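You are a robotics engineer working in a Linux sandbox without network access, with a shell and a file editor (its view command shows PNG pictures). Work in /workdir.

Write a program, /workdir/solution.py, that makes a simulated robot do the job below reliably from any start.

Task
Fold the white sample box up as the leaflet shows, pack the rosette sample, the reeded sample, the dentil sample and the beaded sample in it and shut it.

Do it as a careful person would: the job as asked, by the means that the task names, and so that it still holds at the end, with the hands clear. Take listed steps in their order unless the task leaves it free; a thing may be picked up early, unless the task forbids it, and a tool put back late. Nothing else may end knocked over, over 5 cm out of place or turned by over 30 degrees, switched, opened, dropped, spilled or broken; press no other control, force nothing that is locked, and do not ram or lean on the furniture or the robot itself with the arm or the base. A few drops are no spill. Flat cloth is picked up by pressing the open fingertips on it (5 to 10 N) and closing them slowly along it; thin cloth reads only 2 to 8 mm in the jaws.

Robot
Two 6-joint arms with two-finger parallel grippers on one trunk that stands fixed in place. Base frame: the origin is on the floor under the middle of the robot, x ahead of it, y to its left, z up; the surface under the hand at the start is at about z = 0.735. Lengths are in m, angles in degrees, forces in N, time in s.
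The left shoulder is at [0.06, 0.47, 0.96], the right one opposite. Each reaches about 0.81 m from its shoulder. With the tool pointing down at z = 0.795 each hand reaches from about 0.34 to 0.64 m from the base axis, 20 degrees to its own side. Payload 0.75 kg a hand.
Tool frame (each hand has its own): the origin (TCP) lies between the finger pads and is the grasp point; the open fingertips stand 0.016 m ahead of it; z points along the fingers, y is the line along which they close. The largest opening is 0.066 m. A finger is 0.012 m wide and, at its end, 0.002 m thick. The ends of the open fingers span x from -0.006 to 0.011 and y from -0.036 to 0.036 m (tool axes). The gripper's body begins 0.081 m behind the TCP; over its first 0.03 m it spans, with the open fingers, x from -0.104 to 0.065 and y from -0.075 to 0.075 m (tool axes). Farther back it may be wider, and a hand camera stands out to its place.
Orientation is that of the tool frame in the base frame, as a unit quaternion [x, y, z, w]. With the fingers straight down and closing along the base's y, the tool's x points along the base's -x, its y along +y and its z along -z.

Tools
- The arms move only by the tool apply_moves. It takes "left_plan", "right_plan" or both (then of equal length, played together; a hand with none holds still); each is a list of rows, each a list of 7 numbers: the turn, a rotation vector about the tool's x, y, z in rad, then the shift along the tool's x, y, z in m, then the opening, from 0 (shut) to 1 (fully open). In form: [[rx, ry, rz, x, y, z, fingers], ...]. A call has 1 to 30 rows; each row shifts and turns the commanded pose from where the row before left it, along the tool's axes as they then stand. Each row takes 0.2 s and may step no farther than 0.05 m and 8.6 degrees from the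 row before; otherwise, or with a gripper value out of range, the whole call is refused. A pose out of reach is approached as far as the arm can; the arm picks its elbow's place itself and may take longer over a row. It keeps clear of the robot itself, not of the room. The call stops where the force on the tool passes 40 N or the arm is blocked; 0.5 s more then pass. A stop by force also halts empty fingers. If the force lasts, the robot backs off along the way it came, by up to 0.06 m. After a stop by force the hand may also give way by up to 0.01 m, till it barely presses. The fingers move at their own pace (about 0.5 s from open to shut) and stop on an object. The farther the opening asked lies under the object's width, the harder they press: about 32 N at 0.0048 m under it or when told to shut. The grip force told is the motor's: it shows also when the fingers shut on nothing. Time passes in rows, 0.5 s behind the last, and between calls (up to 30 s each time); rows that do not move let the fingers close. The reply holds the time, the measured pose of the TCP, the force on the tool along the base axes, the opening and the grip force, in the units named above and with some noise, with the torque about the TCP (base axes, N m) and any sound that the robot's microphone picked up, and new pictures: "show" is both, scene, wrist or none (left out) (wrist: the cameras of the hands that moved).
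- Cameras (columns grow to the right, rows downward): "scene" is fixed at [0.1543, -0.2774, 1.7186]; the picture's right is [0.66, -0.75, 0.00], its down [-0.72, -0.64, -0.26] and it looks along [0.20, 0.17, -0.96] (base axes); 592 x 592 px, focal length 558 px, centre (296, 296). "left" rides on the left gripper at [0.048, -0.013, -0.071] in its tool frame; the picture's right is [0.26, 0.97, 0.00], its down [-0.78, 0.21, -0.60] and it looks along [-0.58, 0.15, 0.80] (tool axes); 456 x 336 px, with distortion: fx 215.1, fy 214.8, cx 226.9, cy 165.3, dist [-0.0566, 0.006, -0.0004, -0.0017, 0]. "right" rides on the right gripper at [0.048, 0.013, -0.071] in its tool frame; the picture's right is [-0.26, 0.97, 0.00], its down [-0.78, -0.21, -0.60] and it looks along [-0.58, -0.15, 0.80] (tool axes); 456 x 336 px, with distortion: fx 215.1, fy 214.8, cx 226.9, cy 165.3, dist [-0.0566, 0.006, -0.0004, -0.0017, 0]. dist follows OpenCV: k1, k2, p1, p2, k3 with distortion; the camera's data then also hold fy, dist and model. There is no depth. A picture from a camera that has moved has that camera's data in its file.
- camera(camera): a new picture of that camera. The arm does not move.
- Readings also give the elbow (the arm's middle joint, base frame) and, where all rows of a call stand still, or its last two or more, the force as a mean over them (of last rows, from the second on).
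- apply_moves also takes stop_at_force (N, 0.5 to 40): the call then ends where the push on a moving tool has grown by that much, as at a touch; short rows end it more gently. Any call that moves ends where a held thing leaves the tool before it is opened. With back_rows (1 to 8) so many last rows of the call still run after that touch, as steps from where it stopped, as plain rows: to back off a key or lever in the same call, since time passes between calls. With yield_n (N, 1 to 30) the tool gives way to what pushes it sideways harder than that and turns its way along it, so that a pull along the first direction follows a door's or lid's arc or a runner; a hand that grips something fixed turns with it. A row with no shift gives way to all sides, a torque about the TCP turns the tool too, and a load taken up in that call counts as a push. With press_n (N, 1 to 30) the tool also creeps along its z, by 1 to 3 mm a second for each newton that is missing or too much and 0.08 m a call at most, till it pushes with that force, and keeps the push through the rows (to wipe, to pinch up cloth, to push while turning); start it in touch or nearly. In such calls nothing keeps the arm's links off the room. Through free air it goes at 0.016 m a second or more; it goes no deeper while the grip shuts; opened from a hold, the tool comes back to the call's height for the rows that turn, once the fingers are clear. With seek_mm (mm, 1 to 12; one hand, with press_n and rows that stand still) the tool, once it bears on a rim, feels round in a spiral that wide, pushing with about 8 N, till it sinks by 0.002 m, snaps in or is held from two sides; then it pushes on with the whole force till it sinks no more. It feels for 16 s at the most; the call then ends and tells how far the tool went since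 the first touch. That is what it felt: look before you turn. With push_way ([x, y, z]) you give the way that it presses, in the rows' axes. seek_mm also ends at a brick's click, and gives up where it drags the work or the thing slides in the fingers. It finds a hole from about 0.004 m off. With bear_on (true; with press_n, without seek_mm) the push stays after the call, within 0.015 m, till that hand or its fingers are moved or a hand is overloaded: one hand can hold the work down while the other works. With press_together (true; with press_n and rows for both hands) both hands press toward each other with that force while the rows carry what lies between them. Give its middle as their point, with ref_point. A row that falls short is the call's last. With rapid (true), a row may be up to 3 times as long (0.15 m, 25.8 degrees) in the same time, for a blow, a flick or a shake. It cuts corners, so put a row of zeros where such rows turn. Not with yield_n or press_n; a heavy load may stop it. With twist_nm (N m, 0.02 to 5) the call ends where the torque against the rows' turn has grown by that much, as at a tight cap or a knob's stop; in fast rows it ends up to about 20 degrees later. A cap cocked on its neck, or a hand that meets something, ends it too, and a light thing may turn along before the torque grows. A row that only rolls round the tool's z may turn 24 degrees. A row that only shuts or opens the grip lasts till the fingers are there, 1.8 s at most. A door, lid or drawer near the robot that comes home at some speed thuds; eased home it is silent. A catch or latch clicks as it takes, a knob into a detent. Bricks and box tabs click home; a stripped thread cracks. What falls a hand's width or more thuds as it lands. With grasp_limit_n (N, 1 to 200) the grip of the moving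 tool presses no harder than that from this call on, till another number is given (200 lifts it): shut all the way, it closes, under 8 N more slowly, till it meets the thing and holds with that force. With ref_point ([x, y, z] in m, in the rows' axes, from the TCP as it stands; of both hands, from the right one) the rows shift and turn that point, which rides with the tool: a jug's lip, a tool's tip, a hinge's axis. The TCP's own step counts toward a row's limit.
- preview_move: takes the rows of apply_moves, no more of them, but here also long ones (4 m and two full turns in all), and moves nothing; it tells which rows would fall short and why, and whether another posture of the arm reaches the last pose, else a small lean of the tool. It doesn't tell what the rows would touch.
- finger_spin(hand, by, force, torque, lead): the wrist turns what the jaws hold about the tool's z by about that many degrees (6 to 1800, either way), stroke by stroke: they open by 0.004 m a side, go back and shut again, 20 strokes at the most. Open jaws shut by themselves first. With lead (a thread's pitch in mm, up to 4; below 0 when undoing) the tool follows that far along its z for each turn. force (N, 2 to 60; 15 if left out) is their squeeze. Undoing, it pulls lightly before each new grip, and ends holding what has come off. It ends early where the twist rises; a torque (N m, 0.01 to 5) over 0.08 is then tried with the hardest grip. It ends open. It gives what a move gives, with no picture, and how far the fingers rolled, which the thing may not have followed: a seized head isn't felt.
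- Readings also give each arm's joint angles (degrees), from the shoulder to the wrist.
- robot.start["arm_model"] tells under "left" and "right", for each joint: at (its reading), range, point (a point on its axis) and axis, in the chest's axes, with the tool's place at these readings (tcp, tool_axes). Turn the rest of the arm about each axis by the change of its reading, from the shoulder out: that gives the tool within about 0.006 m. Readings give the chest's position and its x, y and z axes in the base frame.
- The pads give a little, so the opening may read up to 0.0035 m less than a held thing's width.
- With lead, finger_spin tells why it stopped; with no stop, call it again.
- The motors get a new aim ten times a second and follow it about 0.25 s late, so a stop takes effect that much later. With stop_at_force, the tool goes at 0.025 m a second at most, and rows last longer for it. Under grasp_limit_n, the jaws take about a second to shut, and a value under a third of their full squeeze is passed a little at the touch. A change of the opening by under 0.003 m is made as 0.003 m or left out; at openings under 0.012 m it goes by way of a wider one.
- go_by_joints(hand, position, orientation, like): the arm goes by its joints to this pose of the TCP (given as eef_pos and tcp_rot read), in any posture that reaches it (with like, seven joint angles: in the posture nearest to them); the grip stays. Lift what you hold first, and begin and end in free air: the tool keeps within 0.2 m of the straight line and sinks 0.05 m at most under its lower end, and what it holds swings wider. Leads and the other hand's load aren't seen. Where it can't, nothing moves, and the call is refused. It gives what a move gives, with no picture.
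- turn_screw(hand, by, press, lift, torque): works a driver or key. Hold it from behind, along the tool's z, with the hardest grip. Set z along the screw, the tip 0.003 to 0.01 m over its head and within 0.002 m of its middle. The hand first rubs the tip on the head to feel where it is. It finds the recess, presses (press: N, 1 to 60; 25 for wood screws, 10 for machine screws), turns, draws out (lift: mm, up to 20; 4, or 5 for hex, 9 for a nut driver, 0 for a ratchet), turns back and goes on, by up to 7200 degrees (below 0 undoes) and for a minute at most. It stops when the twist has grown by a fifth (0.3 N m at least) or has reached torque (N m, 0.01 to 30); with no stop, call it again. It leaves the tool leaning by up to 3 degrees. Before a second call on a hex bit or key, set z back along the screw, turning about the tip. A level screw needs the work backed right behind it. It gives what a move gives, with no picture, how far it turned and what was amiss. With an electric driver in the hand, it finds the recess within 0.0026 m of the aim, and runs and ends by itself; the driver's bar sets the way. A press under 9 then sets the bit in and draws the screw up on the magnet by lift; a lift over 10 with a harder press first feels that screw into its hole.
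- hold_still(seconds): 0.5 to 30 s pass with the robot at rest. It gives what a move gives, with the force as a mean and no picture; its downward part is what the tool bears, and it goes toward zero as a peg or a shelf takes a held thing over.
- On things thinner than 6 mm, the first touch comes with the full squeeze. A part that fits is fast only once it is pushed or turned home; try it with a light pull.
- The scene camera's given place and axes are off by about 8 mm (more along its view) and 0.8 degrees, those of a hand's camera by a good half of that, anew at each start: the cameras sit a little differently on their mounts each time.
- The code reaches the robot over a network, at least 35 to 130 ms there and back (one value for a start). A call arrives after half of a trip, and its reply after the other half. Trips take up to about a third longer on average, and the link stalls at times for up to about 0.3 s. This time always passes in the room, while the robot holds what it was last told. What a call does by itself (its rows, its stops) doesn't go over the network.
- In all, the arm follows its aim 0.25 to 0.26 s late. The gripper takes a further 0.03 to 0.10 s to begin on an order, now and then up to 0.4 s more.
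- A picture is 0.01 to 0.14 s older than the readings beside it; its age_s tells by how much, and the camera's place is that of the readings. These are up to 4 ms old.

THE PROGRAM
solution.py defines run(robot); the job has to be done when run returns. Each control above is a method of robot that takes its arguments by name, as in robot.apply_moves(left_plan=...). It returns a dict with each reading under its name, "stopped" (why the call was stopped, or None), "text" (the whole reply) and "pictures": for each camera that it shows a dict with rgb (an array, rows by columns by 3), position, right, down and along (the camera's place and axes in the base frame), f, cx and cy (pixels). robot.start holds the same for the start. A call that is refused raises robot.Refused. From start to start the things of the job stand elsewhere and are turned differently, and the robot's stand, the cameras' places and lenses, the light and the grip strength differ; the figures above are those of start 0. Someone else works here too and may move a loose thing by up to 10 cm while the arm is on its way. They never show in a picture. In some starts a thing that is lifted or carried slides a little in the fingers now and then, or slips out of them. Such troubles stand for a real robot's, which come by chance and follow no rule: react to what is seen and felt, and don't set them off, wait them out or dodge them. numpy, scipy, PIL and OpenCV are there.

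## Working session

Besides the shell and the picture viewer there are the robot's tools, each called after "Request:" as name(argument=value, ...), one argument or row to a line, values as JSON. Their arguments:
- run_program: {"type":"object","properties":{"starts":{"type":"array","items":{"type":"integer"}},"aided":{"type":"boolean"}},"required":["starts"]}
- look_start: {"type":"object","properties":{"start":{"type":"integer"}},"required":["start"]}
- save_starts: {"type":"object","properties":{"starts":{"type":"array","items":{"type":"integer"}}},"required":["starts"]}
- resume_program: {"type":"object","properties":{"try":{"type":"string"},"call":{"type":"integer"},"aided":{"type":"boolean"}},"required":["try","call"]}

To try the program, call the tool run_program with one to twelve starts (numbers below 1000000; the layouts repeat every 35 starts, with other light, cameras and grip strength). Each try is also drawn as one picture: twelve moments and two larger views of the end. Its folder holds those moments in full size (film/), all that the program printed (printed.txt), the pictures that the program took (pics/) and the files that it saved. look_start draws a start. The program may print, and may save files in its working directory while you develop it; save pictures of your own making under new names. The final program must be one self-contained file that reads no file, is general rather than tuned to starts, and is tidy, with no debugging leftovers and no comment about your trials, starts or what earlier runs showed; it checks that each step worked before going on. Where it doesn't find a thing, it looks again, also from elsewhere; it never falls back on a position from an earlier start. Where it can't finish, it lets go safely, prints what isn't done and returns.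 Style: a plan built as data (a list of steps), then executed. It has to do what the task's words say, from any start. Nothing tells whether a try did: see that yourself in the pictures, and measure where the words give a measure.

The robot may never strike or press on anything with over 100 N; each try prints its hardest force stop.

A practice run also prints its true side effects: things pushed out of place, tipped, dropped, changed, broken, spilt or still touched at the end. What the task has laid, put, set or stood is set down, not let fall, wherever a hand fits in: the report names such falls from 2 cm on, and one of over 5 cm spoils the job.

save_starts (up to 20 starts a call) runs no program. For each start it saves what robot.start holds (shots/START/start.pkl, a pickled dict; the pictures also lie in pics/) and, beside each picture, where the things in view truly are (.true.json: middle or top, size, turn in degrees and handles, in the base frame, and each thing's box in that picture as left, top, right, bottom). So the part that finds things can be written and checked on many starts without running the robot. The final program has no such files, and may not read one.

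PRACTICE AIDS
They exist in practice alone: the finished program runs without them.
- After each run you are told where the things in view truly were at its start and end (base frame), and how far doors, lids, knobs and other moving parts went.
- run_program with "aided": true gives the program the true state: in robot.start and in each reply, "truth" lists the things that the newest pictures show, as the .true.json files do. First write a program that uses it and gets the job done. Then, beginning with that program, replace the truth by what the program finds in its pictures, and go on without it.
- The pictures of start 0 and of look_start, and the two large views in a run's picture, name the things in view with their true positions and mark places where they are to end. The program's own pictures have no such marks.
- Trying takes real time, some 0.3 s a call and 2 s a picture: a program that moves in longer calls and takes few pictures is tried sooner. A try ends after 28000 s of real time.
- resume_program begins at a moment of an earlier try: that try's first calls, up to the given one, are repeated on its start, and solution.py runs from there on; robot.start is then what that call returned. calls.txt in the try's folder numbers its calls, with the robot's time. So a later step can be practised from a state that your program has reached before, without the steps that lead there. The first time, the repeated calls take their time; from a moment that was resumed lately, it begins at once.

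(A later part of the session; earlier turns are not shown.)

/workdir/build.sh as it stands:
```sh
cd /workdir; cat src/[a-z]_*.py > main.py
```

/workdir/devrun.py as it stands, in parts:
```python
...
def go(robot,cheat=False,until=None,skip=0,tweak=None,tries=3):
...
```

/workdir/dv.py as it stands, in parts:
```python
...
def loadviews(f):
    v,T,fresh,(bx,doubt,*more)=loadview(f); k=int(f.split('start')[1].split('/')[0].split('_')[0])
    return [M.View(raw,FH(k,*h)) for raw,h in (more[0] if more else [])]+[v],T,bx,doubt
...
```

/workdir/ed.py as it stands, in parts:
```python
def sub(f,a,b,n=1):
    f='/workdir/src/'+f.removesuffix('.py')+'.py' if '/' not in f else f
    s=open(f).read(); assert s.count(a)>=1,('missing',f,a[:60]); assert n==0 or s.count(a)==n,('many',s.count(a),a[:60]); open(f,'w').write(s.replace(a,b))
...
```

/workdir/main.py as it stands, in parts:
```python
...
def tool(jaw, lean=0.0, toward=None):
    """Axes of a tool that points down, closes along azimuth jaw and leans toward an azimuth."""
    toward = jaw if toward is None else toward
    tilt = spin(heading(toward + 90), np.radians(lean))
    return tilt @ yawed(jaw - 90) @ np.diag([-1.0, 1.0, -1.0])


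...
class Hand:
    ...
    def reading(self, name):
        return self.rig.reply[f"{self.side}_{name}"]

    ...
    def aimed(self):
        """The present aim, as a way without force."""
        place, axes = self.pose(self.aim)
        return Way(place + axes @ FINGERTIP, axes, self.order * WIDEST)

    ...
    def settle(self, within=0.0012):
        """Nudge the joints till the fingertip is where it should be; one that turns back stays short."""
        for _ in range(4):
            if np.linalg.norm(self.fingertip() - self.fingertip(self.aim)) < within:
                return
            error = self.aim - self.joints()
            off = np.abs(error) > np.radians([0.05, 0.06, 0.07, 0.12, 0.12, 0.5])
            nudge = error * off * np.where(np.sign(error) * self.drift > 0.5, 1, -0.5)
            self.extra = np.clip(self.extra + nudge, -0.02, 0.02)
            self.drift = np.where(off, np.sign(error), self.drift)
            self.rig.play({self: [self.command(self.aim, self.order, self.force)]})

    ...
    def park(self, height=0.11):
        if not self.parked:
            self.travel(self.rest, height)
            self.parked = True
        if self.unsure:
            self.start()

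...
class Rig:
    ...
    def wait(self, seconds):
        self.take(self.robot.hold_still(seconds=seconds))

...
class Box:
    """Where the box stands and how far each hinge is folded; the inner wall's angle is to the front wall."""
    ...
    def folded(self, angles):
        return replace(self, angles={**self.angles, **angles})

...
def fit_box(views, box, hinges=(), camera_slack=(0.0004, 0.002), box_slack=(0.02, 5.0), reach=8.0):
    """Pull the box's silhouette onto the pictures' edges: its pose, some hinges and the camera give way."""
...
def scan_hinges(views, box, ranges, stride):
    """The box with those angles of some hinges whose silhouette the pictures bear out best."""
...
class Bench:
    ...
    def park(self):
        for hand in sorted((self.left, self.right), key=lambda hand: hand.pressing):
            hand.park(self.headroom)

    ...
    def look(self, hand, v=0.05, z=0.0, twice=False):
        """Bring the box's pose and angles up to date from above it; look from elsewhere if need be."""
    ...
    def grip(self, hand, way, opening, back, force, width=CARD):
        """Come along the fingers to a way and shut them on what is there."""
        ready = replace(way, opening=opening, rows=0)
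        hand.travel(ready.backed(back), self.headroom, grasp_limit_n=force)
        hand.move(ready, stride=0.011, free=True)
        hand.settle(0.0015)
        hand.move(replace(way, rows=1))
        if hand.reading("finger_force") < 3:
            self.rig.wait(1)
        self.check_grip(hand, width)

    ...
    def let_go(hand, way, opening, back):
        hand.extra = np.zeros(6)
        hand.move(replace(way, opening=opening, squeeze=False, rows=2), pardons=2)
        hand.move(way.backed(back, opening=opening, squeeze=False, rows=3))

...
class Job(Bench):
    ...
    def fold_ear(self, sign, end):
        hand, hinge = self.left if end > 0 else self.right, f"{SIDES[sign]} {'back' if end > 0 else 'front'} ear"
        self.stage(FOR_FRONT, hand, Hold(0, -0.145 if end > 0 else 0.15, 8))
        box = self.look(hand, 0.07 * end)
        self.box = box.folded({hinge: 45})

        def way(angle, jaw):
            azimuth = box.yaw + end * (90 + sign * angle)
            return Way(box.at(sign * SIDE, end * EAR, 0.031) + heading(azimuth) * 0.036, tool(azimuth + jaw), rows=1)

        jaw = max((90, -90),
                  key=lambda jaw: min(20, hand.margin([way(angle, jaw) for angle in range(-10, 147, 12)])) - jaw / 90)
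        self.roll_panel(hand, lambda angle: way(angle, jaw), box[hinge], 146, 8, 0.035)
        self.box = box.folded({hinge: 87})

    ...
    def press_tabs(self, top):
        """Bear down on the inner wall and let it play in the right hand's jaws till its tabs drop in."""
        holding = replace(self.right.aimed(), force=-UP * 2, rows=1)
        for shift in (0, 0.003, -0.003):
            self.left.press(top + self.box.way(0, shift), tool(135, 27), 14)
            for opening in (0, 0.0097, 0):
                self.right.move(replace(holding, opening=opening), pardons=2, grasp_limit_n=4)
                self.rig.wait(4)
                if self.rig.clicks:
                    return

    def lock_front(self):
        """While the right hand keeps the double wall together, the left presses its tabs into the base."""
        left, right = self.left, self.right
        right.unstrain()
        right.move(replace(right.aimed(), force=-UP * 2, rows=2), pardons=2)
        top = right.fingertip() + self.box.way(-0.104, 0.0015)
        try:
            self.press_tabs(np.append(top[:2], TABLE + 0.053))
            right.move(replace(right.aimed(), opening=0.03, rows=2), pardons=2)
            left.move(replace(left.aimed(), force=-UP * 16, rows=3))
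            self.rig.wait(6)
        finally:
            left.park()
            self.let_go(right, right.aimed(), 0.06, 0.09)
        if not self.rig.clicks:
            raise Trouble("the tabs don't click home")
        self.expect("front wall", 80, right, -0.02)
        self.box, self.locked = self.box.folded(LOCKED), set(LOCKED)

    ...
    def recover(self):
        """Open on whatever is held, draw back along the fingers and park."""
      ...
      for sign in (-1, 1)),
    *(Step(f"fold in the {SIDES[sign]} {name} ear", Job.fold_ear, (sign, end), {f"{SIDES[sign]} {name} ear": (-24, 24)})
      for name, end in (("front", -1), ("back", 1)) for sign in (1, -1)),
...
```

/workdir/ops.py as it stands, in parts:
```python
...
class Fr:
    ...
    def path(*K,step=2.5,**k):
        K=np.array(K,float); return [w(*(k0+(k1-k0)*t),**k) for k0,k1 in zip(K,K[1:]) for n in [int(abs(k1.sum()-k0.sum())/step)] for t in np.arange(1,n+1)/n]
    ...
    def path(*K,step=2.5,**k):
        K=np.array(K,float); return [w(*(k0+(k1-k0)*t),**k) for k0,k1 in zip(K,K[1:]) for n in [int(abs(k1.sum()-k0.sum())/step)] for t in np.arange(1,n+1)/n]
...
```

```bash
cd /workdir; cat dv.py; cat ed.py; ls runs/053_start55/views | tr '\n' ' ' | cut -c1-1500; grep '^==' runs/053_start55/log.txt | cut -c1-80 | head -16
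```

```text
"dev helpers for offline vision"
import pickle,json,glob,sys,time,numpy as np,cv2
import main as M
np.set_printoptions(precision=3,suppress=True,linewidth=170)
class Fake:
    def __init__(s,start): s.start=start
def labels(v):
    im=np.clip(v.colour*[163,124,79],0,255).astype(np.uint8); o=(im*.6).astype(np.uint8)
    o[v.card]+=np.uint8([0,0,100]); o[v.wood]+=np.uint8([0,60,0])
    for p in np.rint(v.edges).astype(int): o[p[1],p[0]]=(255,255,0)
    return o[...,::-1].copy()
def overlay(v,box,cam=None,sc=2,im=None):
    cam=cam or v.camera
    im=np.clip(v.colour*[163,124,79],0,255).astype(np.uint8)[...,::-1] if im is None else im
    im=cv2.resize(im,None,fx=sc,fy=sc,interpolation=cv2.INTER_CUBIC)
    for p in np.rint((v.edges+.5)*sc-.5).astype(int): im[p[1],p[0]]=(0,255,255)
    for p in cam.silhouette(box)[1]: cv2.circle(im,tuple(int(x) for x in np.rint((p+.5)*sc-.5)),1,(255,0,0),-1)
    return im
def mosaic(ims,cols,out='/tmp/t.png',sc=1):
    H=max(i.shape[0] for i in ims);W=max(i.shape[1] for i in ims); m=np.zeros((-(-len(ims)//cols)*H,cols*W,3),np.uint8)
    for k,i in enumerate(ims): m[k//cols*H:k//cols*H+i.shape[0],k%cols*W:k%cols*W+i.shape[1]]=i
    cv2.imwrite(out,cv2.resize(m,None,fx=sc,fy=sc,interpolation=cv2.INTER_AREA))
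def truth0(k):
    T={}
    for c in('scene','left','right'):
        for t in json.load(open(f'/workdir/shots/{k}/pics/000_{c}.true.json'))['things']: T[t['name']]=t
    return T
class FH:
    def __init__(s,k,side,joints,true,mount):
        s.arm=M.Arm(pickle.load(open(f'/workdir/shots/{k%35}/start.pkl','rb')),side); s.j=joints; s.true=s.arm.corrected(np.r_[true,np.zeros(6)]) if isinstance(true,np.ndarray) else true; s.mount=mount; s.side=side
    def joints(s): return s.j
def loadview(f):
    raw,h,T,fresh,*more=pickle.load(open(f,'rb')); k=int(f.split('start')[1].split('/')[0].split('_')[0])
    return M.View(raw,h and FH(k,*h)),T,fresh,more
def loadviews(f):
    v,T,fresh,(bx,doubt,*more)=loadview(f); k=int(f.split('start')[1].split('/')[0].split('_')[0])
    return [M.View(raw,FH(k,*h)) for raw,h in (more[0] if more else [])]+[v],T,bx,doubt
def truebox(T,ang={}):
    t=T['box']; return M.Box(*t['centre'][:2],t['yaw'],{**ang,**{n:x['now'] for n,x in T.items() if 'now' in x}})
def rgb(v): return np.clip(v.colour*[163,124,79],0,255).astype(np.uint8)[...,::-1].copy()
def jlog(run):
    f=open(run+'/joints.pkl','rb'); L=[]
    while True:
        try: L.append(pickle.load(f))
        except EOFError: return L
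def calviews(run):
    "views taken while calibrating, as lists per series"
    k=int(run.split('start')[1]); rig=M.Rig(Fake(pickle.load(open(f'/workdir/shots/{k%35}/start.pkl','rb')))); out=[]; last=-99
    files=[f for f in sorted(glob.glob(run+'/pics/*.png')) if 'scene' not in f and '/000_' not in f]
    for f,(n,fr,hs) in zip(files,[x for x in jlog(run) if x[1][-1]=='picture']):
        if fr[-2]=='calibrate':
            i=int('right' in f); h=(rig.left,rig.right)[i]; d=hs[i]
            p=json.load(open(f[:-3]+'json')); p['rgb']=cv2.imread(f)[...,::-1]; h.joints=lambda d=d:d['q']; v=M.View(p,h); v.raw=p; v.d=d
            if n-last>12: out.append([])
            out[-1].append(v); last=n
    return rig,out
def sub(f,a,b,n=1):
    f='/workdir/src/'+f.removesuffix('.py')+'.py' if '/' not in f else f
    s=open(f).read(); assert s.count(a)>=1,('missing',f,a[:60]); assert n==0 or s.count(a)==n,('many',s.count(a),a[:60]); open(f,'w').write(s.replace(a,b))
def cut(f,a,z,b):
    "replace from a up to (not including) z"
    f='/workdir/src/'+f.removesuffix('.py')+'.py' if '/' not in f else f
    s=open(f).read(); i=s.index(a); j=s.index(z,i+1); open(f,'w').write(s[:i]+b+s[j:])
0047_tray.pkl 0050_tray.pkl 0053_tray.pkl 0061_tray.pkl 0065_box.pkl 0078_box.pkl 0094_box.pkl 0111_box.pkl 0127_box.pkl 0145_box.pkl 0157_box.pkl 0200_box.pkl 0206_box.pkl 0224_box.pkl 0243_box.pkl 0247_box.pkl 0258_box.pkl 0264_box.pkl 0283_box.pkl 0287_box.pkl 0293_box.pkl 0310_box.pkl 0316_box.pkl 0322_box.pkl 0342_box.pkl 0348_box.pkl 0365_box.pkl 0371_box.pkl 0385_box.pkl 0402_box.pkl 0408_box.pkl 0423_box.pkl 0437_box.pkl 0443_box.pkl 0462_box.pkl 0466_box.pkl 0473_box.pkl 0488_box.pkl 0494_box.pkl 0506_box.pkl 0524_box.pkl 0559_box.pkl 0563_box.pkl 0579_box.pkl 0585_box.pkl 0604_box.pkl 0608_box.pkl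 0616_box.pkl 0637_box.pkl 0643_box.pkl 0658_box.pkl 0664_box.pkl 0680_box.pkl 0686_box.pkl 0703_box.pkl 0708_box.pkl 0711_rosette.pkl 0714_rosette.pkl 0728_box.pkl 0731_box.pkl 0734_reeded.pkl 0737_reeded.pkl 0751_box.pkl 0754_box.pkl 0757_dentil.pkl 0760_dentil.pkl 0774_box.pkl 0777_box.pkl 0780_beaded.pkl 0783_beaded.pkl 0796_box.pkl 0803_box.pkl 0806_box.pkl 0837_box.pkl 0840_box.pkl 0850_box.pkl 0858_box.pkl 0862_tray.pkl 0871_tray.pkl 
== 0 find the blank and calibrate the arms call 0 t0 real0
== 1 draw the tray aside call 46 t103 real129
== 2 lay the blank between the arms call 61 t126 real158
== 3 start the left side call 197 t388 real467
== 4 start the right side call 243 t463 real571
== 5 fold up the left side call 283 t533 real688
== 6 fold up the right side call 310 t591 real809
== 7 fold in the right front ear call 342 t656 real936
== 8 fold in the left front ear call 382 t741 real1101
== 9 fold in the right back ear call 396 t779 real1188
== 10 fold in the left back ear call 420 t834 real1298
== 11 start the front wall call 432 t870 real1370
== 12 loosen the front wall's creases call 462 t920 real1453
== 13 stand the front wall up call 488 t972 real1548
== 14 roll the front wall over call 524 t1045 real1695
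== 15 lock the front wall's tabs call 537 t1081 real1779
```

```bash
cd /workdir; cat > t40.py <<'E'
from dv import *
import re
for run in sorted(glob.glob('runs/053_start*'))+['runs/056_start154','runs/056_start174']:
    L=open(run+'/log.txt').read(); c={int(a):int(b) for a,b in re.findall(r'== (\d+) .*? call (\d+)',L)}
    if 10 not in c: continue
    out=[]
    for st,end in((8,'front'),(10,'back')):
        f=[f for f in sorted(glob.glob(run+'/views/*_box.pkl')) if int(f.split('/')[-1][:4])>c[st]][0]
        vs,T,(pose,ang),_=loadviews(f)
        for side in('left','right'):
            h=f'{side} {end} ear'; b=M.Box(*pose,ang).folded({h:45}); b=M.fit_box(vs,b).box
            r=M.scan_hinges(vs,b,{h:(-24,96)},3); r=M.fit_box(vs,r,[h],reach=6).box
            out.append(f"{T[h]['now']:.0f}>{r[h]:.0f}")
    print(run,out,flush=True)
E
python t40.py
```

```text
runs/053_start55 ['-11>-11', '87>85', '-11>-11', '87>85']
runs/053_start56 ['-8>-9', '87>85', '-8>-8', '87>82']
runs/053_start57 ['-8>-8', '88>85', '-8>-7', '89>86']
runs/053_start58 ['-7>-7', '87>85', '-7>-6', '86>82']
runs/053_start59 ['-19>-18', '86>83', '-19>-19', '86>82']
runs/053_start60 ['-8>-8', '88>90', '-8>-7', '87>86']
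runs/053_start61 ['-11>-11', '88>83', '-11>-11', '87>84']
runs/053_start62 ['-13>-12', '89>81', '-12>-12', '88>82']
runs/053_start64 ['-17>-17', '87>84', '-17>-17', '88>84']
runs/056_start154 ['-8>-8', '88>84', '-8>-8', '88>84']
runs/056_start174 ['-10>-10', '88>81', '-10>-9', '88>85']
```

```bash
cd /workdir; python - <<'E'
from ed import *
sub('e_job','''        if hand.reading("finger_force") < 3:
            self.rig.wait(1)
''','''        for _ in range(4):
            if hand.reading("finger_force") < 3 or hand.opening > width + 0.004:
                self.rig.wait(1)
''')
sub('f_fold','''        box = self.look(hand, 0.07 * end)
''','''        box = self.look(hand, 0.07 * end, twice=self.box[hinge] > 30)
''')
sub('f_fold','ear": (-24, 24)})','ear": (-24, 96)})')
sub('f_fold','tool(135, 27), 14)','tool(135, 34), 14)')
sub('f_fold','''        finally:
            left.park()
            self.let_go(right, right.aimed(), 0.06, 0.09)
''','''        finally:
            with suppress(Trouble):
                left.park()
                self.let_go(right, right.aimed(), 0.06, 0.09)
            self.recover()
''')
E
sh build.sh; awk 'length>120' main.py; python mock3.py 2>&1 | tail -5; cat mock3.py | head -40
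```

```text
Traceback (most recent call last):
  File "/workdir/mock3.py", line 65, in <module>
    for k in map(int,sys.argv[1].split(',')):
                     ~~~~~~~~^^^
IndexError: list index out of range
import os,sys,pickle,json,traceback,numpy as np
from scipy.spatial import cKDTree
import main as M
from dv import truth0
from mock import BODY,FING,NF
from kin import Arm,qof,R
def cloud(arm,q,op):
    p,Rm=arm.fk(q); F=FING+[0,op/2,0]; return p+np.vstack([F,F*[1,-1,1],BODY])@Rm.T
class Mock:
    class Refused(Exception): pass
    def __init__(s,k):
        s.start=pickle.load(open(f'/workdir/shots/{k}/start.pkl','rb')); s.o=dict(s.start); s.arm={h:Arm(s.start,h) for h in('left','right')}
        s.q={h:qof(s.start,h) for h in s.arm}; s.cloud={h:cloud(s.arm[h],s.q[h],.066) for h in s.arm}; s.n=0; s.t=0; s.pics=0; s.seen=set(); s.off=0
        s.o['stopped']=None; s.o['text']=''
    def apply_moves(s,**kw):
        s.o=dict(s.o); s.n+=1; worst={}; plans={h:kw[h+'_plan'] for h in s.arm if kw.get(h+'_plan')}; P={h:s.arm[h].fk(s.q[h]) for h in plans}
        N=len(list(plans.values())[0]); assert N<=30; s.t+=.2*N+.5
        for i in range(N):
            for h,rows in plans.items():
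                r=rows[i]; assert np.linalg.norm(r[3:6])<=.05 and np.linalg.norm(r[:3])<=np.radians(8.6) and 0<=r[6]<=1
                p,Rm=P[h]; P[h]=p,Rm=p+Rm@r[3:6],Rm@R.from_rotvec(r[:3]).as_matrix(); s.q[h],e=s.arm[h].ik(p,Rm,s.q[h])
                s.cloud[h]=C=cloud(s.arm[h],s.q[h],r[6]*.066); other=s.cloud['left' if h=='right' else 'right']
                d={'slab':np.maximum(C[:,0]-.18,C[:,2]-.833).min(),'table':C[NF:,2].min()-.735,'hands':cKDTree(other).query(C)[0].min()-.008,'leaflet':.61+.012-C[:,0].max(),
                   'limit':np.degrees(min((s.q[h]-s.arm[h].lim[:,0]).min(),(s.arm[h].lim[:,1]-s.q[h]).min()))/1e3+.006}
                if s.job.box['left side']>50: d['body-box']=cKDTree(s.job.box.rim(p)[0]).query(C[NF:])[0].min()
                if not any(w in s.name for w in('tray','pack','calibrate')):
                    rr=np.hypot(*(C[:,:2]-M.ASIDE).T); d['tray']=min(np.maximum(rr-.145,C[:,2]-.747).min(),np.maximum(rr-.095,C[:,2]-.757).min())
                for k,v in d.items(): worst[k]=min(v,worst.get(k,1))
                s.o[h+'_eef_pos']=list(p); s.o[h+'_opening']=r[6]*.066; s.o[h+'_joint angles']=list(np.insert(np.degrees(s.q[h]),2,0)); s.o[h+'_finger_force']=10
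        bad={k:round(v*1e3)-6*(k=='limit') for k,v in worst.items() if v<{'limit':.002,'leaflet':-.03}.get(k,.003)}
        if bad:
            fr=[f for f in traceback.extract_stack() if f.filename.endswith('main.py') and f.name not in('play','send','move','attempt','run')]
            key=(tuple(f.lineno for f in fr),tuple(bad))
            if key not in s.seen: s.seen.add(key); print(' ',s.off,s.name,list(plans),bad,[f'{f.name}:{f.lineno}' for f in fr][-3:])
        return s.o
    def go_by_joints(s,hand,like,position,**k):
        s.q[hand]=np.radians(np.delete(like,2)); s.o=dict(s.o); s.o[hand+'_joint angles']=like; s.o[hand+'_eef_pos']=position; s.cloud[hand]=cloud(s.arm[hand],s.q[hand],.066); return s.o
    def hold_still(s,seconds): s.n+=1; s.t+=seconds; return s.o
class J(M.Job):
    def picture(s,hand,way=None):
```

```bash
cd /workdir; timeout 500 python mock3.py 0,14,34 2>&1 | tail -30 | cut -c1-200; cat > solution.py <<'E'
import sys; sys.path.insert(0,'/workdir')
import devrun
def run(robot): devrun.go(robot,cheat=False)
E
```

```text
  [7, 13, -4] fold the right wing ['left'] {'body-box': 2} ['fold_wing:1526', 'roll_panel:1356']
  [7, 13, -4] fold the right wing ['left'] {'body-box': 2} ['fold_wing:1526', 'roll_panel:1359']
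  [7, 13, -4] pack the reeded sample ['right'] {'leaflet': -92} ['close_view:1550', 'view_of:1018', 'travel:360']
  [7, 13, -4] pack the reeded sample ['right'] {'leaflet': -92} ['pack:1584', 'grip:1184', 'travel:360']
  [7, 13, -4] shut the box ['left'] {'body-box': 0} ['shut:1687', 'lower_lid:1628']
  [7, 13, -4] shut the box ['left'] {'body-box': 1} ['shut:1687', 'lower_lid:1633']
0 calls 435 pics 119 t 1152
  [7, 11, 6] fold the right wing ['left'] {'body-box': 2} ['fold_wing:1526', 'roll_panel:1356']
  [7, 11, 6] pack the reeded sample ['right'] {'leaflet': -53} ['close_view:1550', 'view_of:1018', 'travel:360']
  [7, 11, 6] pack the reeded sample ['right'] {'leaflet': -53} ['pack:1584', 'grip:1184', 'travel:360']
  [7, 11, 6] shut the box ['left'] {'body-box': 2} ['shut:1687', 'lower_lid:1628']
  [7, 11, 6] shut the box ['left'] {'body-box': 1} ['shut:1687', 'lower_lid:1633']
  [7, 11, 6] make room for the tray ['right'] {'body-box': 2} ['push_box_away:1715']
14 calls 472 pics 123 t 1243
  [11, 12, -4] fold the right wing ['left'] {'leaflet': -31} ['roll_panel:1355', 'grip:1184', 'travel:360']
  [11, 12, -4] fold the left wing ['left'] {'body-box': 1} ['fold_wing:1526', 'roll_panel:1356']
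  [11, 12, -4] fold the left wing ['left'] {'body-box': 2} ['fold_wing:1526', 'roll_panel:1359']
  [11, 12, -4] pack the dentil sample ['right'] {'leaflet': -38} ['close_view:1550', 'view_of:1018', 'travel:360']
  [11, 12, -4] pack the dentil sample ['right'] {'leaflet': -38} ['pack:1584', 'grip:1184', 'travel:360']
  [11, 12, -4] shut the box ['left'] {'body-box': 1} ['shut:1687', 'lower_lid:1633']
  [11, 12, -4] shut the box ['left'] {'body-box': 1} ['shut:1691']
34 calls 446 pics 121 t 1175
```

Request:
run_program(
  starts=[176,177,178,179,180,182,183,185,186,187,188,190],
  aided=true,
)

```text
start 176: the program ran to its end; ended at 1677 s after 779 calls; force stops 0; side effects: none; picture: runs/060_start176/film.png
truly, at the start (base frame, m): white sample box middle [0.336, 0.112, 0.736], turned -79.0 degrees; rosette sample middle [0.376, -0.198, 0.748], turned -57.0 degrees; white sample box inside top [0.337, 0.112, 0.738], turned -79.0 degrees; reeded sample middle [0.425, -0.273, 0.748], turned -53.0 degrees; dentil sample middle [0.446, -0.152, 0.748], turned -62.0 degrees; beaded sample middle [0.496, -0.228, 0.748], turned -54.0 degrees; white sample box right side middle [0.358, -0.001, 0.736], turned to 0.0 degrees (shut 90.0, open 0.0); white sample box back wall middle [0.429, 0.13, 0.736], turned to -0.0 degrees (shut 90.0, open 0.0); white sample box front wall middle [0.242, 0.094, 0.736], turned to -0.0 degrees (shut 90.0, open 0.0); white sample box right back ear middle [0.451, 0.017, 0.736], turned to 0.0 degrees (shut 90.0, open 0.0); white sample box wall top middle [0.216, 0.089, 0.736], turned to -0.0 degrees (shut 90.0, open 0.0); white sample box right front ear middle [0.262, -0.02, 0.736], turned to -0.0 degrees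 (shut 90.0, open 0.0); white sample box left side middle [0.313, 0.225, 0.736], turned to 0.0 degrees (shut 90.0, open 0.0); white sample box inner wall middle [0.19, 0.083, 0.736], turned to -0.0 degrees (shut 90.0, open 0.0); white sample box left back ear middle [0.406, 0.243, 0.736], turned to 0.0 degrees (shut 90.0, open 0.0); sample tray middle [0.436, -0.213, 0.741], turned -57.0 degrees
truly, at the end (base frame, m): white sample box middle [0.348, 0.017, 0.736], turned -1.0 degrees; rosette sample middle [0.304, 0.055, 0.747], turned -11.0 degrees; white sample box inside top [0.348, 0.019, 0.738], turned -1.0 degrees; reeded sample middle [0.396, 0.046, 0.747], turned -93.0 degrees; dentil sample middle [0.303, -0.005, 0.747], turned -91.0 degrees; beaded sample middle [0.353, -0.006, 0.747], turned -91.0 degrees; sample tray middle [0.439, -0.219, 0.741], turned -57.0 degrees; white sample box back wall middle [0.349, 0.09, 0.76], turned to 87.3 degrees (shut 90.0, open 0.0); white sample box left back ear middle [0.283, 0.087, 0.76], turned to 89.4 degrees (shut 90.0, open 0.0); white sample box right back ear middle [0.414, 0.085, 0.76], turned to 89.4 degrees (shut 90.0, open 0.0); white sample box wall top middle [0.346, -0.051, 0.784], turned to 89.2 degrees (shut 90.0, open 0.0); white sample box front wall middle [0.346, -0.055, 0.76], turned to 89.4 degrees (shut 90.0, open 0.0); white sample box lid middle [0.348, 0.024, 0.783], turned to 92.7 degrees (shut 90.0, open 0.0); white sample box left front ear middle [0.284, -0.05, 0.76], turned to 89.6 degrees (shut 90.0, open 0.0); white sample box inner wall middle [0.347, -0.048, 0.76], turned to 90.0 degrees (shut 90.0, open 0.0); white sample box lid flap middle [0.347, -0.043, 0.764], turned to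 86.8 degrees (shut 90.0, open 0.0)
truly, parts that move: white sample box right side turns from 90 (shut) to 0 (open) degrees: 0 at the start, 0 to 148.3 on the way, 89.2 at the end; white sample box back wall turns from 90 (shut) to 0 (open) degrees: -0 at the start, -0.9 to 90.6 on the way, 87.3 at the end; white sample box front wall turns from 90 (shut) to 0 (open) degrees: -0 at the start, -1 to 90.6 on the way, 89.4 at the end; white sample box right back ear turns from 90 (shut) to 0 (open) degrees: 0 at the start, -33.8 to 146.6 on the way, 89.4 at the end; white sample box wall top turns from 90 (shut) to 0 (open) degrees: -0 at the start, -0.5 to 96.3 on the way, 89.2 at the end; white sample box right front ear turns from 90 (shut) to 0 (open) degrees: -0 at the start, -33.9 to 150.5 on the way, 89.6 at the end; white sample box left side turns from 90 (shut) to 0 (open) degrees: 0 at the start, 0 to 144.7 on the way, 89.2 at the end; white sample box inner wall turns from 90 (shut) to 0 (open) degrees: -0 at the start, -0 to 109.6 on the way, 90 at the end
pack the beaded sample: stopped in row 7 (right hand): the held thing left the tool; the commanded pose is now the measured one
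done

start 177: the program ran to its end; ended at 1760 s after 856 calls; force stops 0; side effects: none; picture: runs/060_start177/film.png
truly, at the start (base frame, m): white sample box middle [0.396, 0.16, 0.736], turned -19.0 degrees; rosette sample middle [0.36, -0.268, 0.748], turned 69.0 degrees; white sample box inside top [0.397, 0.161, 0.738], turned -19.0 degrees; reeded sample middle [0.392, -0.183, 0.748], turned 73.0 degrees; dentil sample middle [0.282, -0.238, 0.748], turned 64.0 degrees; beaded sample middle [0.314, -0.154, 0.748], turned 72.0 degrees; white sample box left front ear middle [0.256, 0.104, 0.736], turned to -0.0 degrees (shut 90.0, open 0.0); sample tray middle [0.337, -0.211, 0.741], turned 69.0 degrees; white sample box wall top middle [0.357, 0.044, 0.736], turned to -0.0 degrees (shut 90.0, open 0.0); white sample box inner wall middle [0.349, 0.019, 0.736], turned to 0.0 degrees (shut 90.0, open 0.0); white sample box front wall middle [0.366, 0.069, 0.736], turned to -0.0 degrees (shut 90.0, open 0.0); white sample box left side middle [0.287, 0.197, 0.736], turned to 0.0 degrees (shut 90.0, open 0.0); white sample box right front ear middle [0.474, 0.031, 0.736], turned to -0.0 degrees (shut 90.0, open 0.0); white sample box left back ear middle [0.318, 0.286, 0.736], turned to 0.0 degrees (shut 90.0, open 0.0); white sample box right side middle [0.505, 0.123, 0.736], turned to 0.0 degrees (shut 90.0, open 0.0); white sample box back wall middle [0.427, 0.25, 0.736], turned to -0.0 degrees (shut 90.0, open 0.0)
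truly, at the end (base frame, m): white sample box middle [0.35, 0.02, 0.736], turned -1.0 degrees; rosette sample middle [0.307, 0.057, 0.747], turned 113.0 degrees; white sample box inside top [0.35, 0.021, 0.738], turned -1.0 degrees; reeded sample middle [0.399, 0.048, 0.747], turned 89.0 degrees; dentil sample middle [0.304, -0.003, 0.747], turned 89.0 degrees; beaded sample middle [0.355, -0.006, 0.747], turned 88.0 degrees; sample tray middle [0.342, -0.214, 0.741], turned 69.0 degrees; white sample box back wall middle [0.351, 0.092, 0.76], turned to 87.3 degrees (shut 90.0, open 0.0); white sample box left back ear middle [0.286, 0.089, 0.76], turned to 89.4 degrees (shut 90.0, open 0.0); white sample box right back ear middle [0.417, 0.087, 0.76], turned to 89.4 degrees (shut 90.0, open 0.0); white sample box wall top middle [0.349, -0.049, 0.784], turned to 89.5 degrees (shut 90.0, open 0.0); white sample box front wall middle [0.349, -0.052, 0.76], turned to 89.4 degrees (shut 90.0, open 0.0); white sample box inner wall middle [0.349, -0.045, 0.76], turned to 89.7 degrees (shut 90.0, open 0.0); white sample box left front ear middle [0.287, -0.048, 0.76], turned to 89.6 degrees (shut 90.0, open 0.0); white sample box lid flap middle [0.349, -0.041, 0.764], turned to 86.8 degrees (shut 90.0, open 0.0); white sample box lid middle [0.35, 0.027, 0.783], turned to 92.7 degrees (shut 90.0, open 0.0)
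truly, parts that move: white sample box left front ear turns from 90 (shut) to 0 (open) degrees: -0 at the start, -23.7 to 147.5 on the way, 89.6 at the end; white sample box wall top turns from 90 (shut) to 0 (open) degrees: -0 at the start, -0.5 to 96.9 on the way, 89.5 at the end; white sample box inner wall turns from 90 (shut) to 0 (open) degrees: 0 at the start, 0 to 109.2 on the way, 89.7 at the end; white sample box front wall turns from 90 (shut) to 0 (open) degrees: -0 at the start, -1.1 to 90.5 on the way, 89.4 at the end; white sample box left side turns from 90 (shut) to 0 (open) degrees: 0 at the start, 0 to 144.9 on the way, 89.2 at the end; white sample box right front ear turns from 90 (shut) to 0 (open) degrees: -0 at the start, -27.9 to 146.1 on the way, 89.6 at the end; white sample box left back ear turns from 90 (shut) to 0 (open) degrees: 0 at the start, -23.7 to 147.1 on the way, 89.4 at the end; white sample box right side turns from 90 (shut) to 0 (open) degrees: 0 at the start, 0 to 146.9 on the way, 89.2 at the end
done

start 178: the program ran to its end; ended at 1691 s after 801 calls; force stops 0; side effects: none; picture: runs/060_start178/film.png
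truly, at the start (base frame, m): white sample box middle [0.451, 0.098, 0.736], turned -20.0 degrees; rosette sample middle [0.545, -0.28, 0.748], turned 115.0 degrees; white sample box inside top [0.451, 0.099, 0.738], turned -20.0 degrees; reeded sample middle [0.507, -0.199, 0.748], turned 119.0 degrees; dentil sample middle [0.469, -0.316, 0.748], turned 110.0 degrees; beaded sample middle [0.431, -0.234, 0.748], turned 118.0 degrees; white sample box left front ear middle [0.309, 0.047, 0.736], turned to -0.0 degrees (shut 90.0, open 0.0); white sample box wall top middle [0.408, -0.017, 0.736], turned to -0.0 degrees (shut 90.0, open 0.0); white sample box front wall middle [0.417, 0.009, 0.736], turned to -0.0 degrees (shut 90.0, open 0.0); white sample box inner wall middle [0.399, -0.041, 0.736], turned to 0.0 degrees (shut 90.0, open 0.0); sample tray middle [0.488, -0.257, 0.741], turned 115.0 degrees; white sample box left side middle [0.343, 0.138, 0.736], turned to 0.0 degrees (shut 90.0, open 0.0); white sample box right front ear middle [0.524, -0.034, 0.736], turned to -0.0 degrees (shut 90.0, open 0.0); white sample box right side middle [0.559, 0.058, 0.736], turned to 0.0 degrees (shut 90.0, open 0.0); white sample box left back ear middle [0.376, 0.227, 0.736], turned to 0.0 degrees (shut 90.0, open 0.0); white sample box back wall middle [0.484, 0.187, 0.736], turned to -0.0 degrees (shut 90.0, open 0.0)
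truly, at the end (base frame, m): white sample box middle [0.342, -0.03, 0.736], turned 0.0 degrees; rosette sample middle [0.296, 0.006, 0.747], turned 160.0 degrees; white sample box inside top [0.342, -0.028, 0.738], turned 0.0 degrees; reeded sample middle [0.388, 0.0, 0.747], turned 90.0 degrees; dentil sample middle [0.295, -0.053, 0.747], turned 91.0 degrees; beaded sample middle [0.346, -0.053, 0.747], turned 93.0 degrees; white sample box wall top middle [0.342, -0.099, 0.784], turned to 88.3 degrees (shut 90.0, open 0.0); sample tray middle [0.485, -0.264, 0.741], turned 114.0 degrees; white sample box front wall middle [0.342, -0.102, 0.76], turned to 89.4 degrees (shut 90.0, open 0.0); white sample box inner wall middle [0.342, -0.095, 0.761], turned to 90.9 degrees (shut 90.0, open 0.0); white sample box lid flap middle [0.342, -0.09, 0.765], turned to 86.9 degrees (shut 90.0, open 0.0); white sample box left front ear middle [0.28, -0.099, 0.76], turned to 89.6 degrees (shut 90.0, open 0.0); white sample box back wall middle [0.342, 0.043, 0.76], turned to 87.3 degrees (shut 90.0, open 0.0); white sample box lid middle [0.342, -0.023, 0.784], turned to 92.6 degrees (shut 90.0, open 0.0); white sample box left back ear middle [0.276, 0.038, 0.76], turned to 89.4 degrees (shut 90.0, open 0.0); white sample box right back ear middle [0.407, 0.039, 0.76], turned to 89.4 degrees (shut 90.0, open 0.0)
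truly, parts that move: white sample box left front ear turns from 90 (shut) to 0 (open) degrees: -0 at the start, -37.5 to 146 on the way, 89.6 at the end; white sample box wall top turns from 90 (shut) to 0 (open) degrees: -0 at the start, -0.5 to 89.3 on the way, 88.3 at the end; white sample box front wall turns from 90 (shut) to 0 (open) degrees: -0 at the start, -0.6 to 90.6 on the way, 89.4 at the end; white sample box inner wall turns from 90 (shut) to 0 (open) degrees: 0 at the start, 0 to 109.5 on the way, 90.9 at the end; white sample box left side turns from 90 (shut) to 0 (open) degrees: 0 at the start, 0 to 148.8 on the way, 89.2 at the end; white sample box right front ear turns from 90 (shut) to 0 (open) degrees: -0 at the start, -32.3 to 145.9 on the way, 89.6 at the end; white sample box right side turns from 90 (shut) to 0 (open) degrees: 0 at the start, 0 to 147.6 on the way, 89.2 at the end; white sample box left back ear turns from 90 (shut) to 0 (open) degrees: 0 at the start, -37.4 to 146.8 on the way, 89.4 at the end
done

start 179: the program ran to its end; ended at 1734 s after 803 calls; force stops 1, the hardest at 40 N; side effects: none; picture: runs/060_start179/film.png
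truly, at the start (base frame, m): white sample box middle [0.317, 0.262, 0.736], turned -116.0 degrees; rosette sample middle [0.31, -0.029, 0.748], turned -121.0 degrees; white sample box inside top [0.318, 0.261, 0.738], turned -116.0 degrees; reeded sample middle [0.264, -0.107, 0.748], turned -117.0 degrees; dentil sample middle [0.382, -0.072, 0.748], turned -126.0 degrees; beaded sample middle [0.337, -0.149, 0.748], turned -118.0 degrees; sample tray middle [0.323, -0.089, 0.741], turned -121.0 degrees; white sample box back wall middle [0.402, 0.22, 0.736], turned to -0.0 degrees (shut 90.0, open 0.0); white sample box right side middle [0.266, 0.158, 0.736], turned to 0.0 degrees (shut 90.0, open 0.0); white sample box right back ear middle [0.352, 0.117, 0.736], turned to 0.0 degrees (shut 90.0, open 0.0); white sample box left side middle [0.367, 0.366, 0.736], turned to 0.0 degrees (shut 90.0, open 0.0); white sample box front wall middle [0.231, 0.303, 0.736], turned to -0.0 degrees (shut 90.0, open 0.0); white sample box left back ear middle [0.452, 0.324, 0.736], turned to 0.0 degrees (shut 90.0, open 0.0); white sample box lid middle [0.483, 0.181, 0.736], turned to 0.0 degrees (shut 90.0, open 0.0); white sample box wall top middle [0.207, 0.315, 0.736], turned to -0.0 degrees (shut 90.0, open 0.0); white sample box right front ear middle [0.179, 0.201, 0.736], turned to -0.0 degrees (shut 90.0, open 0.0)
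truly, at the end (base frame, m): white sample box back wall middle [0.348, 0.216, 0.76], turned to 87.3 degrees (shut 90.0, open 0.0); white sample box lid middle [0.348, 0.151, 0.784], turned to 92.6 degrees (shut 90.0, open 0.0); white sample box left lid wing middle [0.26, 0.148, 0.766], turned to 88.1 degrees (shut 90.0, open 0.0); white sample box left side middle [0.256, 0.144, 0.76], turned to 89.2 degrees (shut 90.0, open 0.0); white sample box right side middle [0.44, 0.143, 0.76], turned to 89.2 degrees (shut 90.0, open 0.0); white sample box wall top middle [0.347, 0.075, 0.784], turned to 84.9 degrees (shut 90.0, open 0.0); white sample box lid flap middle [0.347, 0.083, 0.765], turned to 86.9 degrees (shut 90.0, open 0.0); sample tray middle [0.326, -0.093, 0.741], turned -121.0 degrees; white sample box inner wall middle [0.347, 0.079, 0.761], turned to 94.3 degrees (shut 90.0, open 0.0); white sample box front wall middle [0.347, 0.072, 0.76], turned to 89.4 degrees (shut 90.0, open 0.0)
truly, parts that move: white sample box back wall turns from 90 (shut) to 0 (open) degrees: -0 at the start, -0.9 to 90.6 on the way, 87.3 at the end; white sample box right side turns from 90 (shut) to 0 (open) degrees: 0 at the start, 0 to 147 on the way, 89.2 at the end; white sample box right back ear turns from 90 (shut) to 0 (open) degrees: 0 at the start, -28 to 147.1 on the way, 89.4 at the end; white sample box left side turns from 90 (shut) to 0 (open) degrees: 0 at the start, 0 to 146.3 on the way, 89.2 at the end; white sample box front wall turns from 90 (shut) to 0 (open) degrees: -0 at the start, -0.8 to 90.6 on the way, 89.4 at the end; white sample box left back ear turns from 90 (shut) to 0 (open) degrees: 0 at the start, -27.8 to 146.2 on the way, 89.4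 at the end; white sample box lid turns from 90 (shut) to 0 (open) degrees: 0 at the start, -3.2 to 92.6 on the way, 92.6 at the end; white sample box wall top turns from 90 (shut) to 0 (open) degrees: -0 at the start, -0.5 to 87.9 on the way, 84.9 at the end
done

start 180: the program ran to its end; ended at 1689 s after 794 calls; force stops 0; side effects: none; picture: runs/060_start180/film.png
truly, at the start (base frame, m): white sample box middle [0.247, 0.18, 0.736], turned -103.0 degrees; rosette sample middle [0.379, -0.161, 0.748], turned 140.0 degrees; white sample box inside top [0.248, 0.179, 0.738], turned -103.0 degrees; reeded sample middle [0.31, -0.104, 0.748], turned 144.0 degrees; dentil sample middle [0.325, -0.226, 0.748], turned 135.0 degrees; beaded sample middle [0.256, -0.168, 0.748], turned 143.0 degrees; sample tray middle [0.318, -0.165, 0.741], turned 140.0 degrees; white sample box right back ear middle [0.313, 0.046, 0.736], turned to 0.0 degrees (shut 90.0, open 0.0); white sample box right side middle [0.221, 0.067, 0.736], turned to 0.0 degrees (shut 90.0, open 0.0); white sample box back wall middle [0.339, 0.158, 0.736], turned to -0.0 degrees (shut 90.0, open 0.0); white sample box right lid wing middle [0.406, 0.035, 0.736], turned to 0.0 degrees (shut 90.0, open 0.0); white sample box lid middle [0.427, 0.138, 0.736], turned to -0.0 degrees (shut 90.0, open 0.0); white sample box front wall middle [0.154, 0.201, 0.736], turned to -0.0 degrees (shut 90.0, open 0.0); white sample box left back ear middle [0.365, 0.27, 0.736], turned to 0.0 degrees (shut 90.0, open 0.0); white sample box left side middle [0.272, 0.292, 0.736], turned to 0.0 degrees (shut 90.0, open 0.0); white sample box lid flap middle [0.51, 0.119, 0.736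], turned to 0.0 degrees (shut 90.0, open 0.0)
truly, at the end (base frame, m): white sample box back wall middle [0.354, 0.136, 0.76], turned to 87.3 degrees (shut 90.0, open 0.0); sample tray middle [0.319, -0.165, 0.741], turned 140.0 degrees; white sample box lid middle [0.352, 0.07, 0.783], turned to 92.9 degrees (shut 90.0, open 0.0); white sample box left side middle [0.26, 0.066, 0.76], turned to 89.4 degrees (shut 90.0, open 0.0); white sample box right side middle [0.443, 0.06, 0.76], turned to 89.4 degrees (shut 90.0, open 0.0); white sample box wall top middle [0.349, -0.005, 0.783], turned to 90.7 degrees (shut 90.0, open 0.0); white sample box inner wall middle [0.349, -0.002, 0.76], turned to 88.5 degrees (shut 90.0, open 0.0); white sample box front wall middle [0.349, -0.009, 0.76], turned to 89.4 degrees (shut 90.0, open 0.0)
truly, parts that move: white sample box right back ear turns from 90 (shut) to 0 (open) degrees: 0 at the start, -26.3 to 145.9 on the way, 89.4 at the end; white sample box right side turns from 90 (shut) to 0 (open) degrees: 0 at the start, 0 to 145.8 on the way, 89.4 at the end; white sample box back wall turns from 90 (shut) to 0 (open) degrees: -0 at the start, -1.5 to 90.6 on the way, 87.3 at the end; white sample box right lid wing turns from 90 (shut) to 0 (open) degrees: 0 at the start, 0 to 149.2 on the way, 88.1 at the end; white sample box lid turns from 90 (shut) to 0 (open) degrees: -0 at the start, -6.4 to 93 on the way, 92.9 at the end; white sample box front wall turns from 90 (shut) to 0 (open) degrees: -0 at the start, -1.3 to 90.6 on the way, 89.4 at the end; white sample box left back ear turns from 90 (shut) to 0 (open) degrees: 0 at the start, -27.9 to 145.5 on the way, 89.4 at the end; white sample box left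 side turns from 90 (shut) to 0 (open) degrees: 0 at the start, 0 to 146.7 on the way, 89.4 at the end
done

start 182: the program ran to its end; ended at 1636 s after 775 calls; force stops 0; side effects: none; picture: runs/060_start182/film.png
truly, at the start (base frame, m): white sample box middle [0.383, 0.249, 0.736], turned -41.0 degrees; rosette sample middle [0.296, -0.243, 0.748], turned -1.0 degrees; white sample box inside top [0.384, 0.25, 0.738], turned -41.0 degrees; reeded sample middle [0.386, -0.244, 0.748], turned 3.0 degrees; dentil sample middle [0.297, -0.159, 0.748], turned -6.0 degrees; beaded sample middle [0.387, -0.16, 0.748], turned 2.0 degrees; white sample box wall top middle [0.303, 0.157, 0.736], turned to -0.0 degrees (shut 90.0, open 0.0); white sample box front wall middle [0.32, 0.177, 0.736], turned to -0.0 degrees (shut 90.0, open 0.0); white sample box inner wall middle [0.285, 0.137, 0.736], turned to 0.0 degrees (shut 90.0, open 0.0); white sample box right front ear middle [0.406, 0.1, 0.736], turned to -0.0 degrees (shut 90.0, open 0.0); white sample box left front ear middle [0.233, 0.251, 0.736], turned to -0.0 degrees (shut 90.0, open 0.0); white sample box right side middle [0.47, 0.173, 0.736], turned to 0.0 degrees (shut 90.0, open 0.0); sample tray middle [0.342, -0.201, 0.741], turned -1.0 degrees; white sample box left side middle [0.297, 0.325, 0.736], turned to 0.0 degrees (shut 90.0, open 0.0); white sample box back wall middle [0.446, 0.32, 0.736], turned to -0.0 degrees (shut 90.0, open 0.0); white sample box right back ear middle [0.532, 0.244, 0.736], turned to 0.0 degrees (shut 90.0, open 0.0)
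truly, at the end (base frame, m): white sample box middle [0.353, 0.029, 0.736], turned -2.0 degrees; rosette sample middle [0.309, 0.065, 0.747], turned 41.0 degrees; white sample box inside top [0.353, 0.03, 0.738], turned -2.0 degrees; reeded sample middle [0.402, 0.057, 0.747], turned 88.0 degrees; dentil sample middle [0.305, 0.008, 0.747], turned 88.0 degrees; beaded sample middle [0.358, 0.005, 0.747], turned 88.0 degrees; sample tray middle [0.343, -0.204, 0.741], turned -1.0 degrees; white sample box back wall middle [0.356, 0.101, 0.76], turned to 87.3 degrees (shut 90.0, open 0.0); white sample box left back ear middle [0.29, 0.1, 0.76], turned to 89.4 degrees (shut 90.0, open 0.0); white sample box right back ear middle [0.421, 0.095, 0.76], turned to 89.4 degrees (shut 90.0, open 0.0); white sample box wall top middle [0.35, -0.04, 0.784], turned to 88.2 degrees (shut 90.0, open 0.0); white sample box lid middle [0.353, 0.036, 0.783], turned to 92.7 degrees (shut 90.0, open 0.0); white sample box front wall middle [0.35, -0.043, 0.76], turned to 89.4 degrees (shut 90.0, open 0.0); white sample box inner wall middle [0.351, -0.036, 0.761], turned to 92.2 degrees (shut 90.0, open 0.0); white sample box lid flap middle [0.351, -0.032, 0.764], turned to 85.6 degrees (shut 90.0, open 0.0); white sample box left front ear middle [0.288, -0.037, 0.76], turned to 89.6 degrees (shut 90.0, open 0.0)
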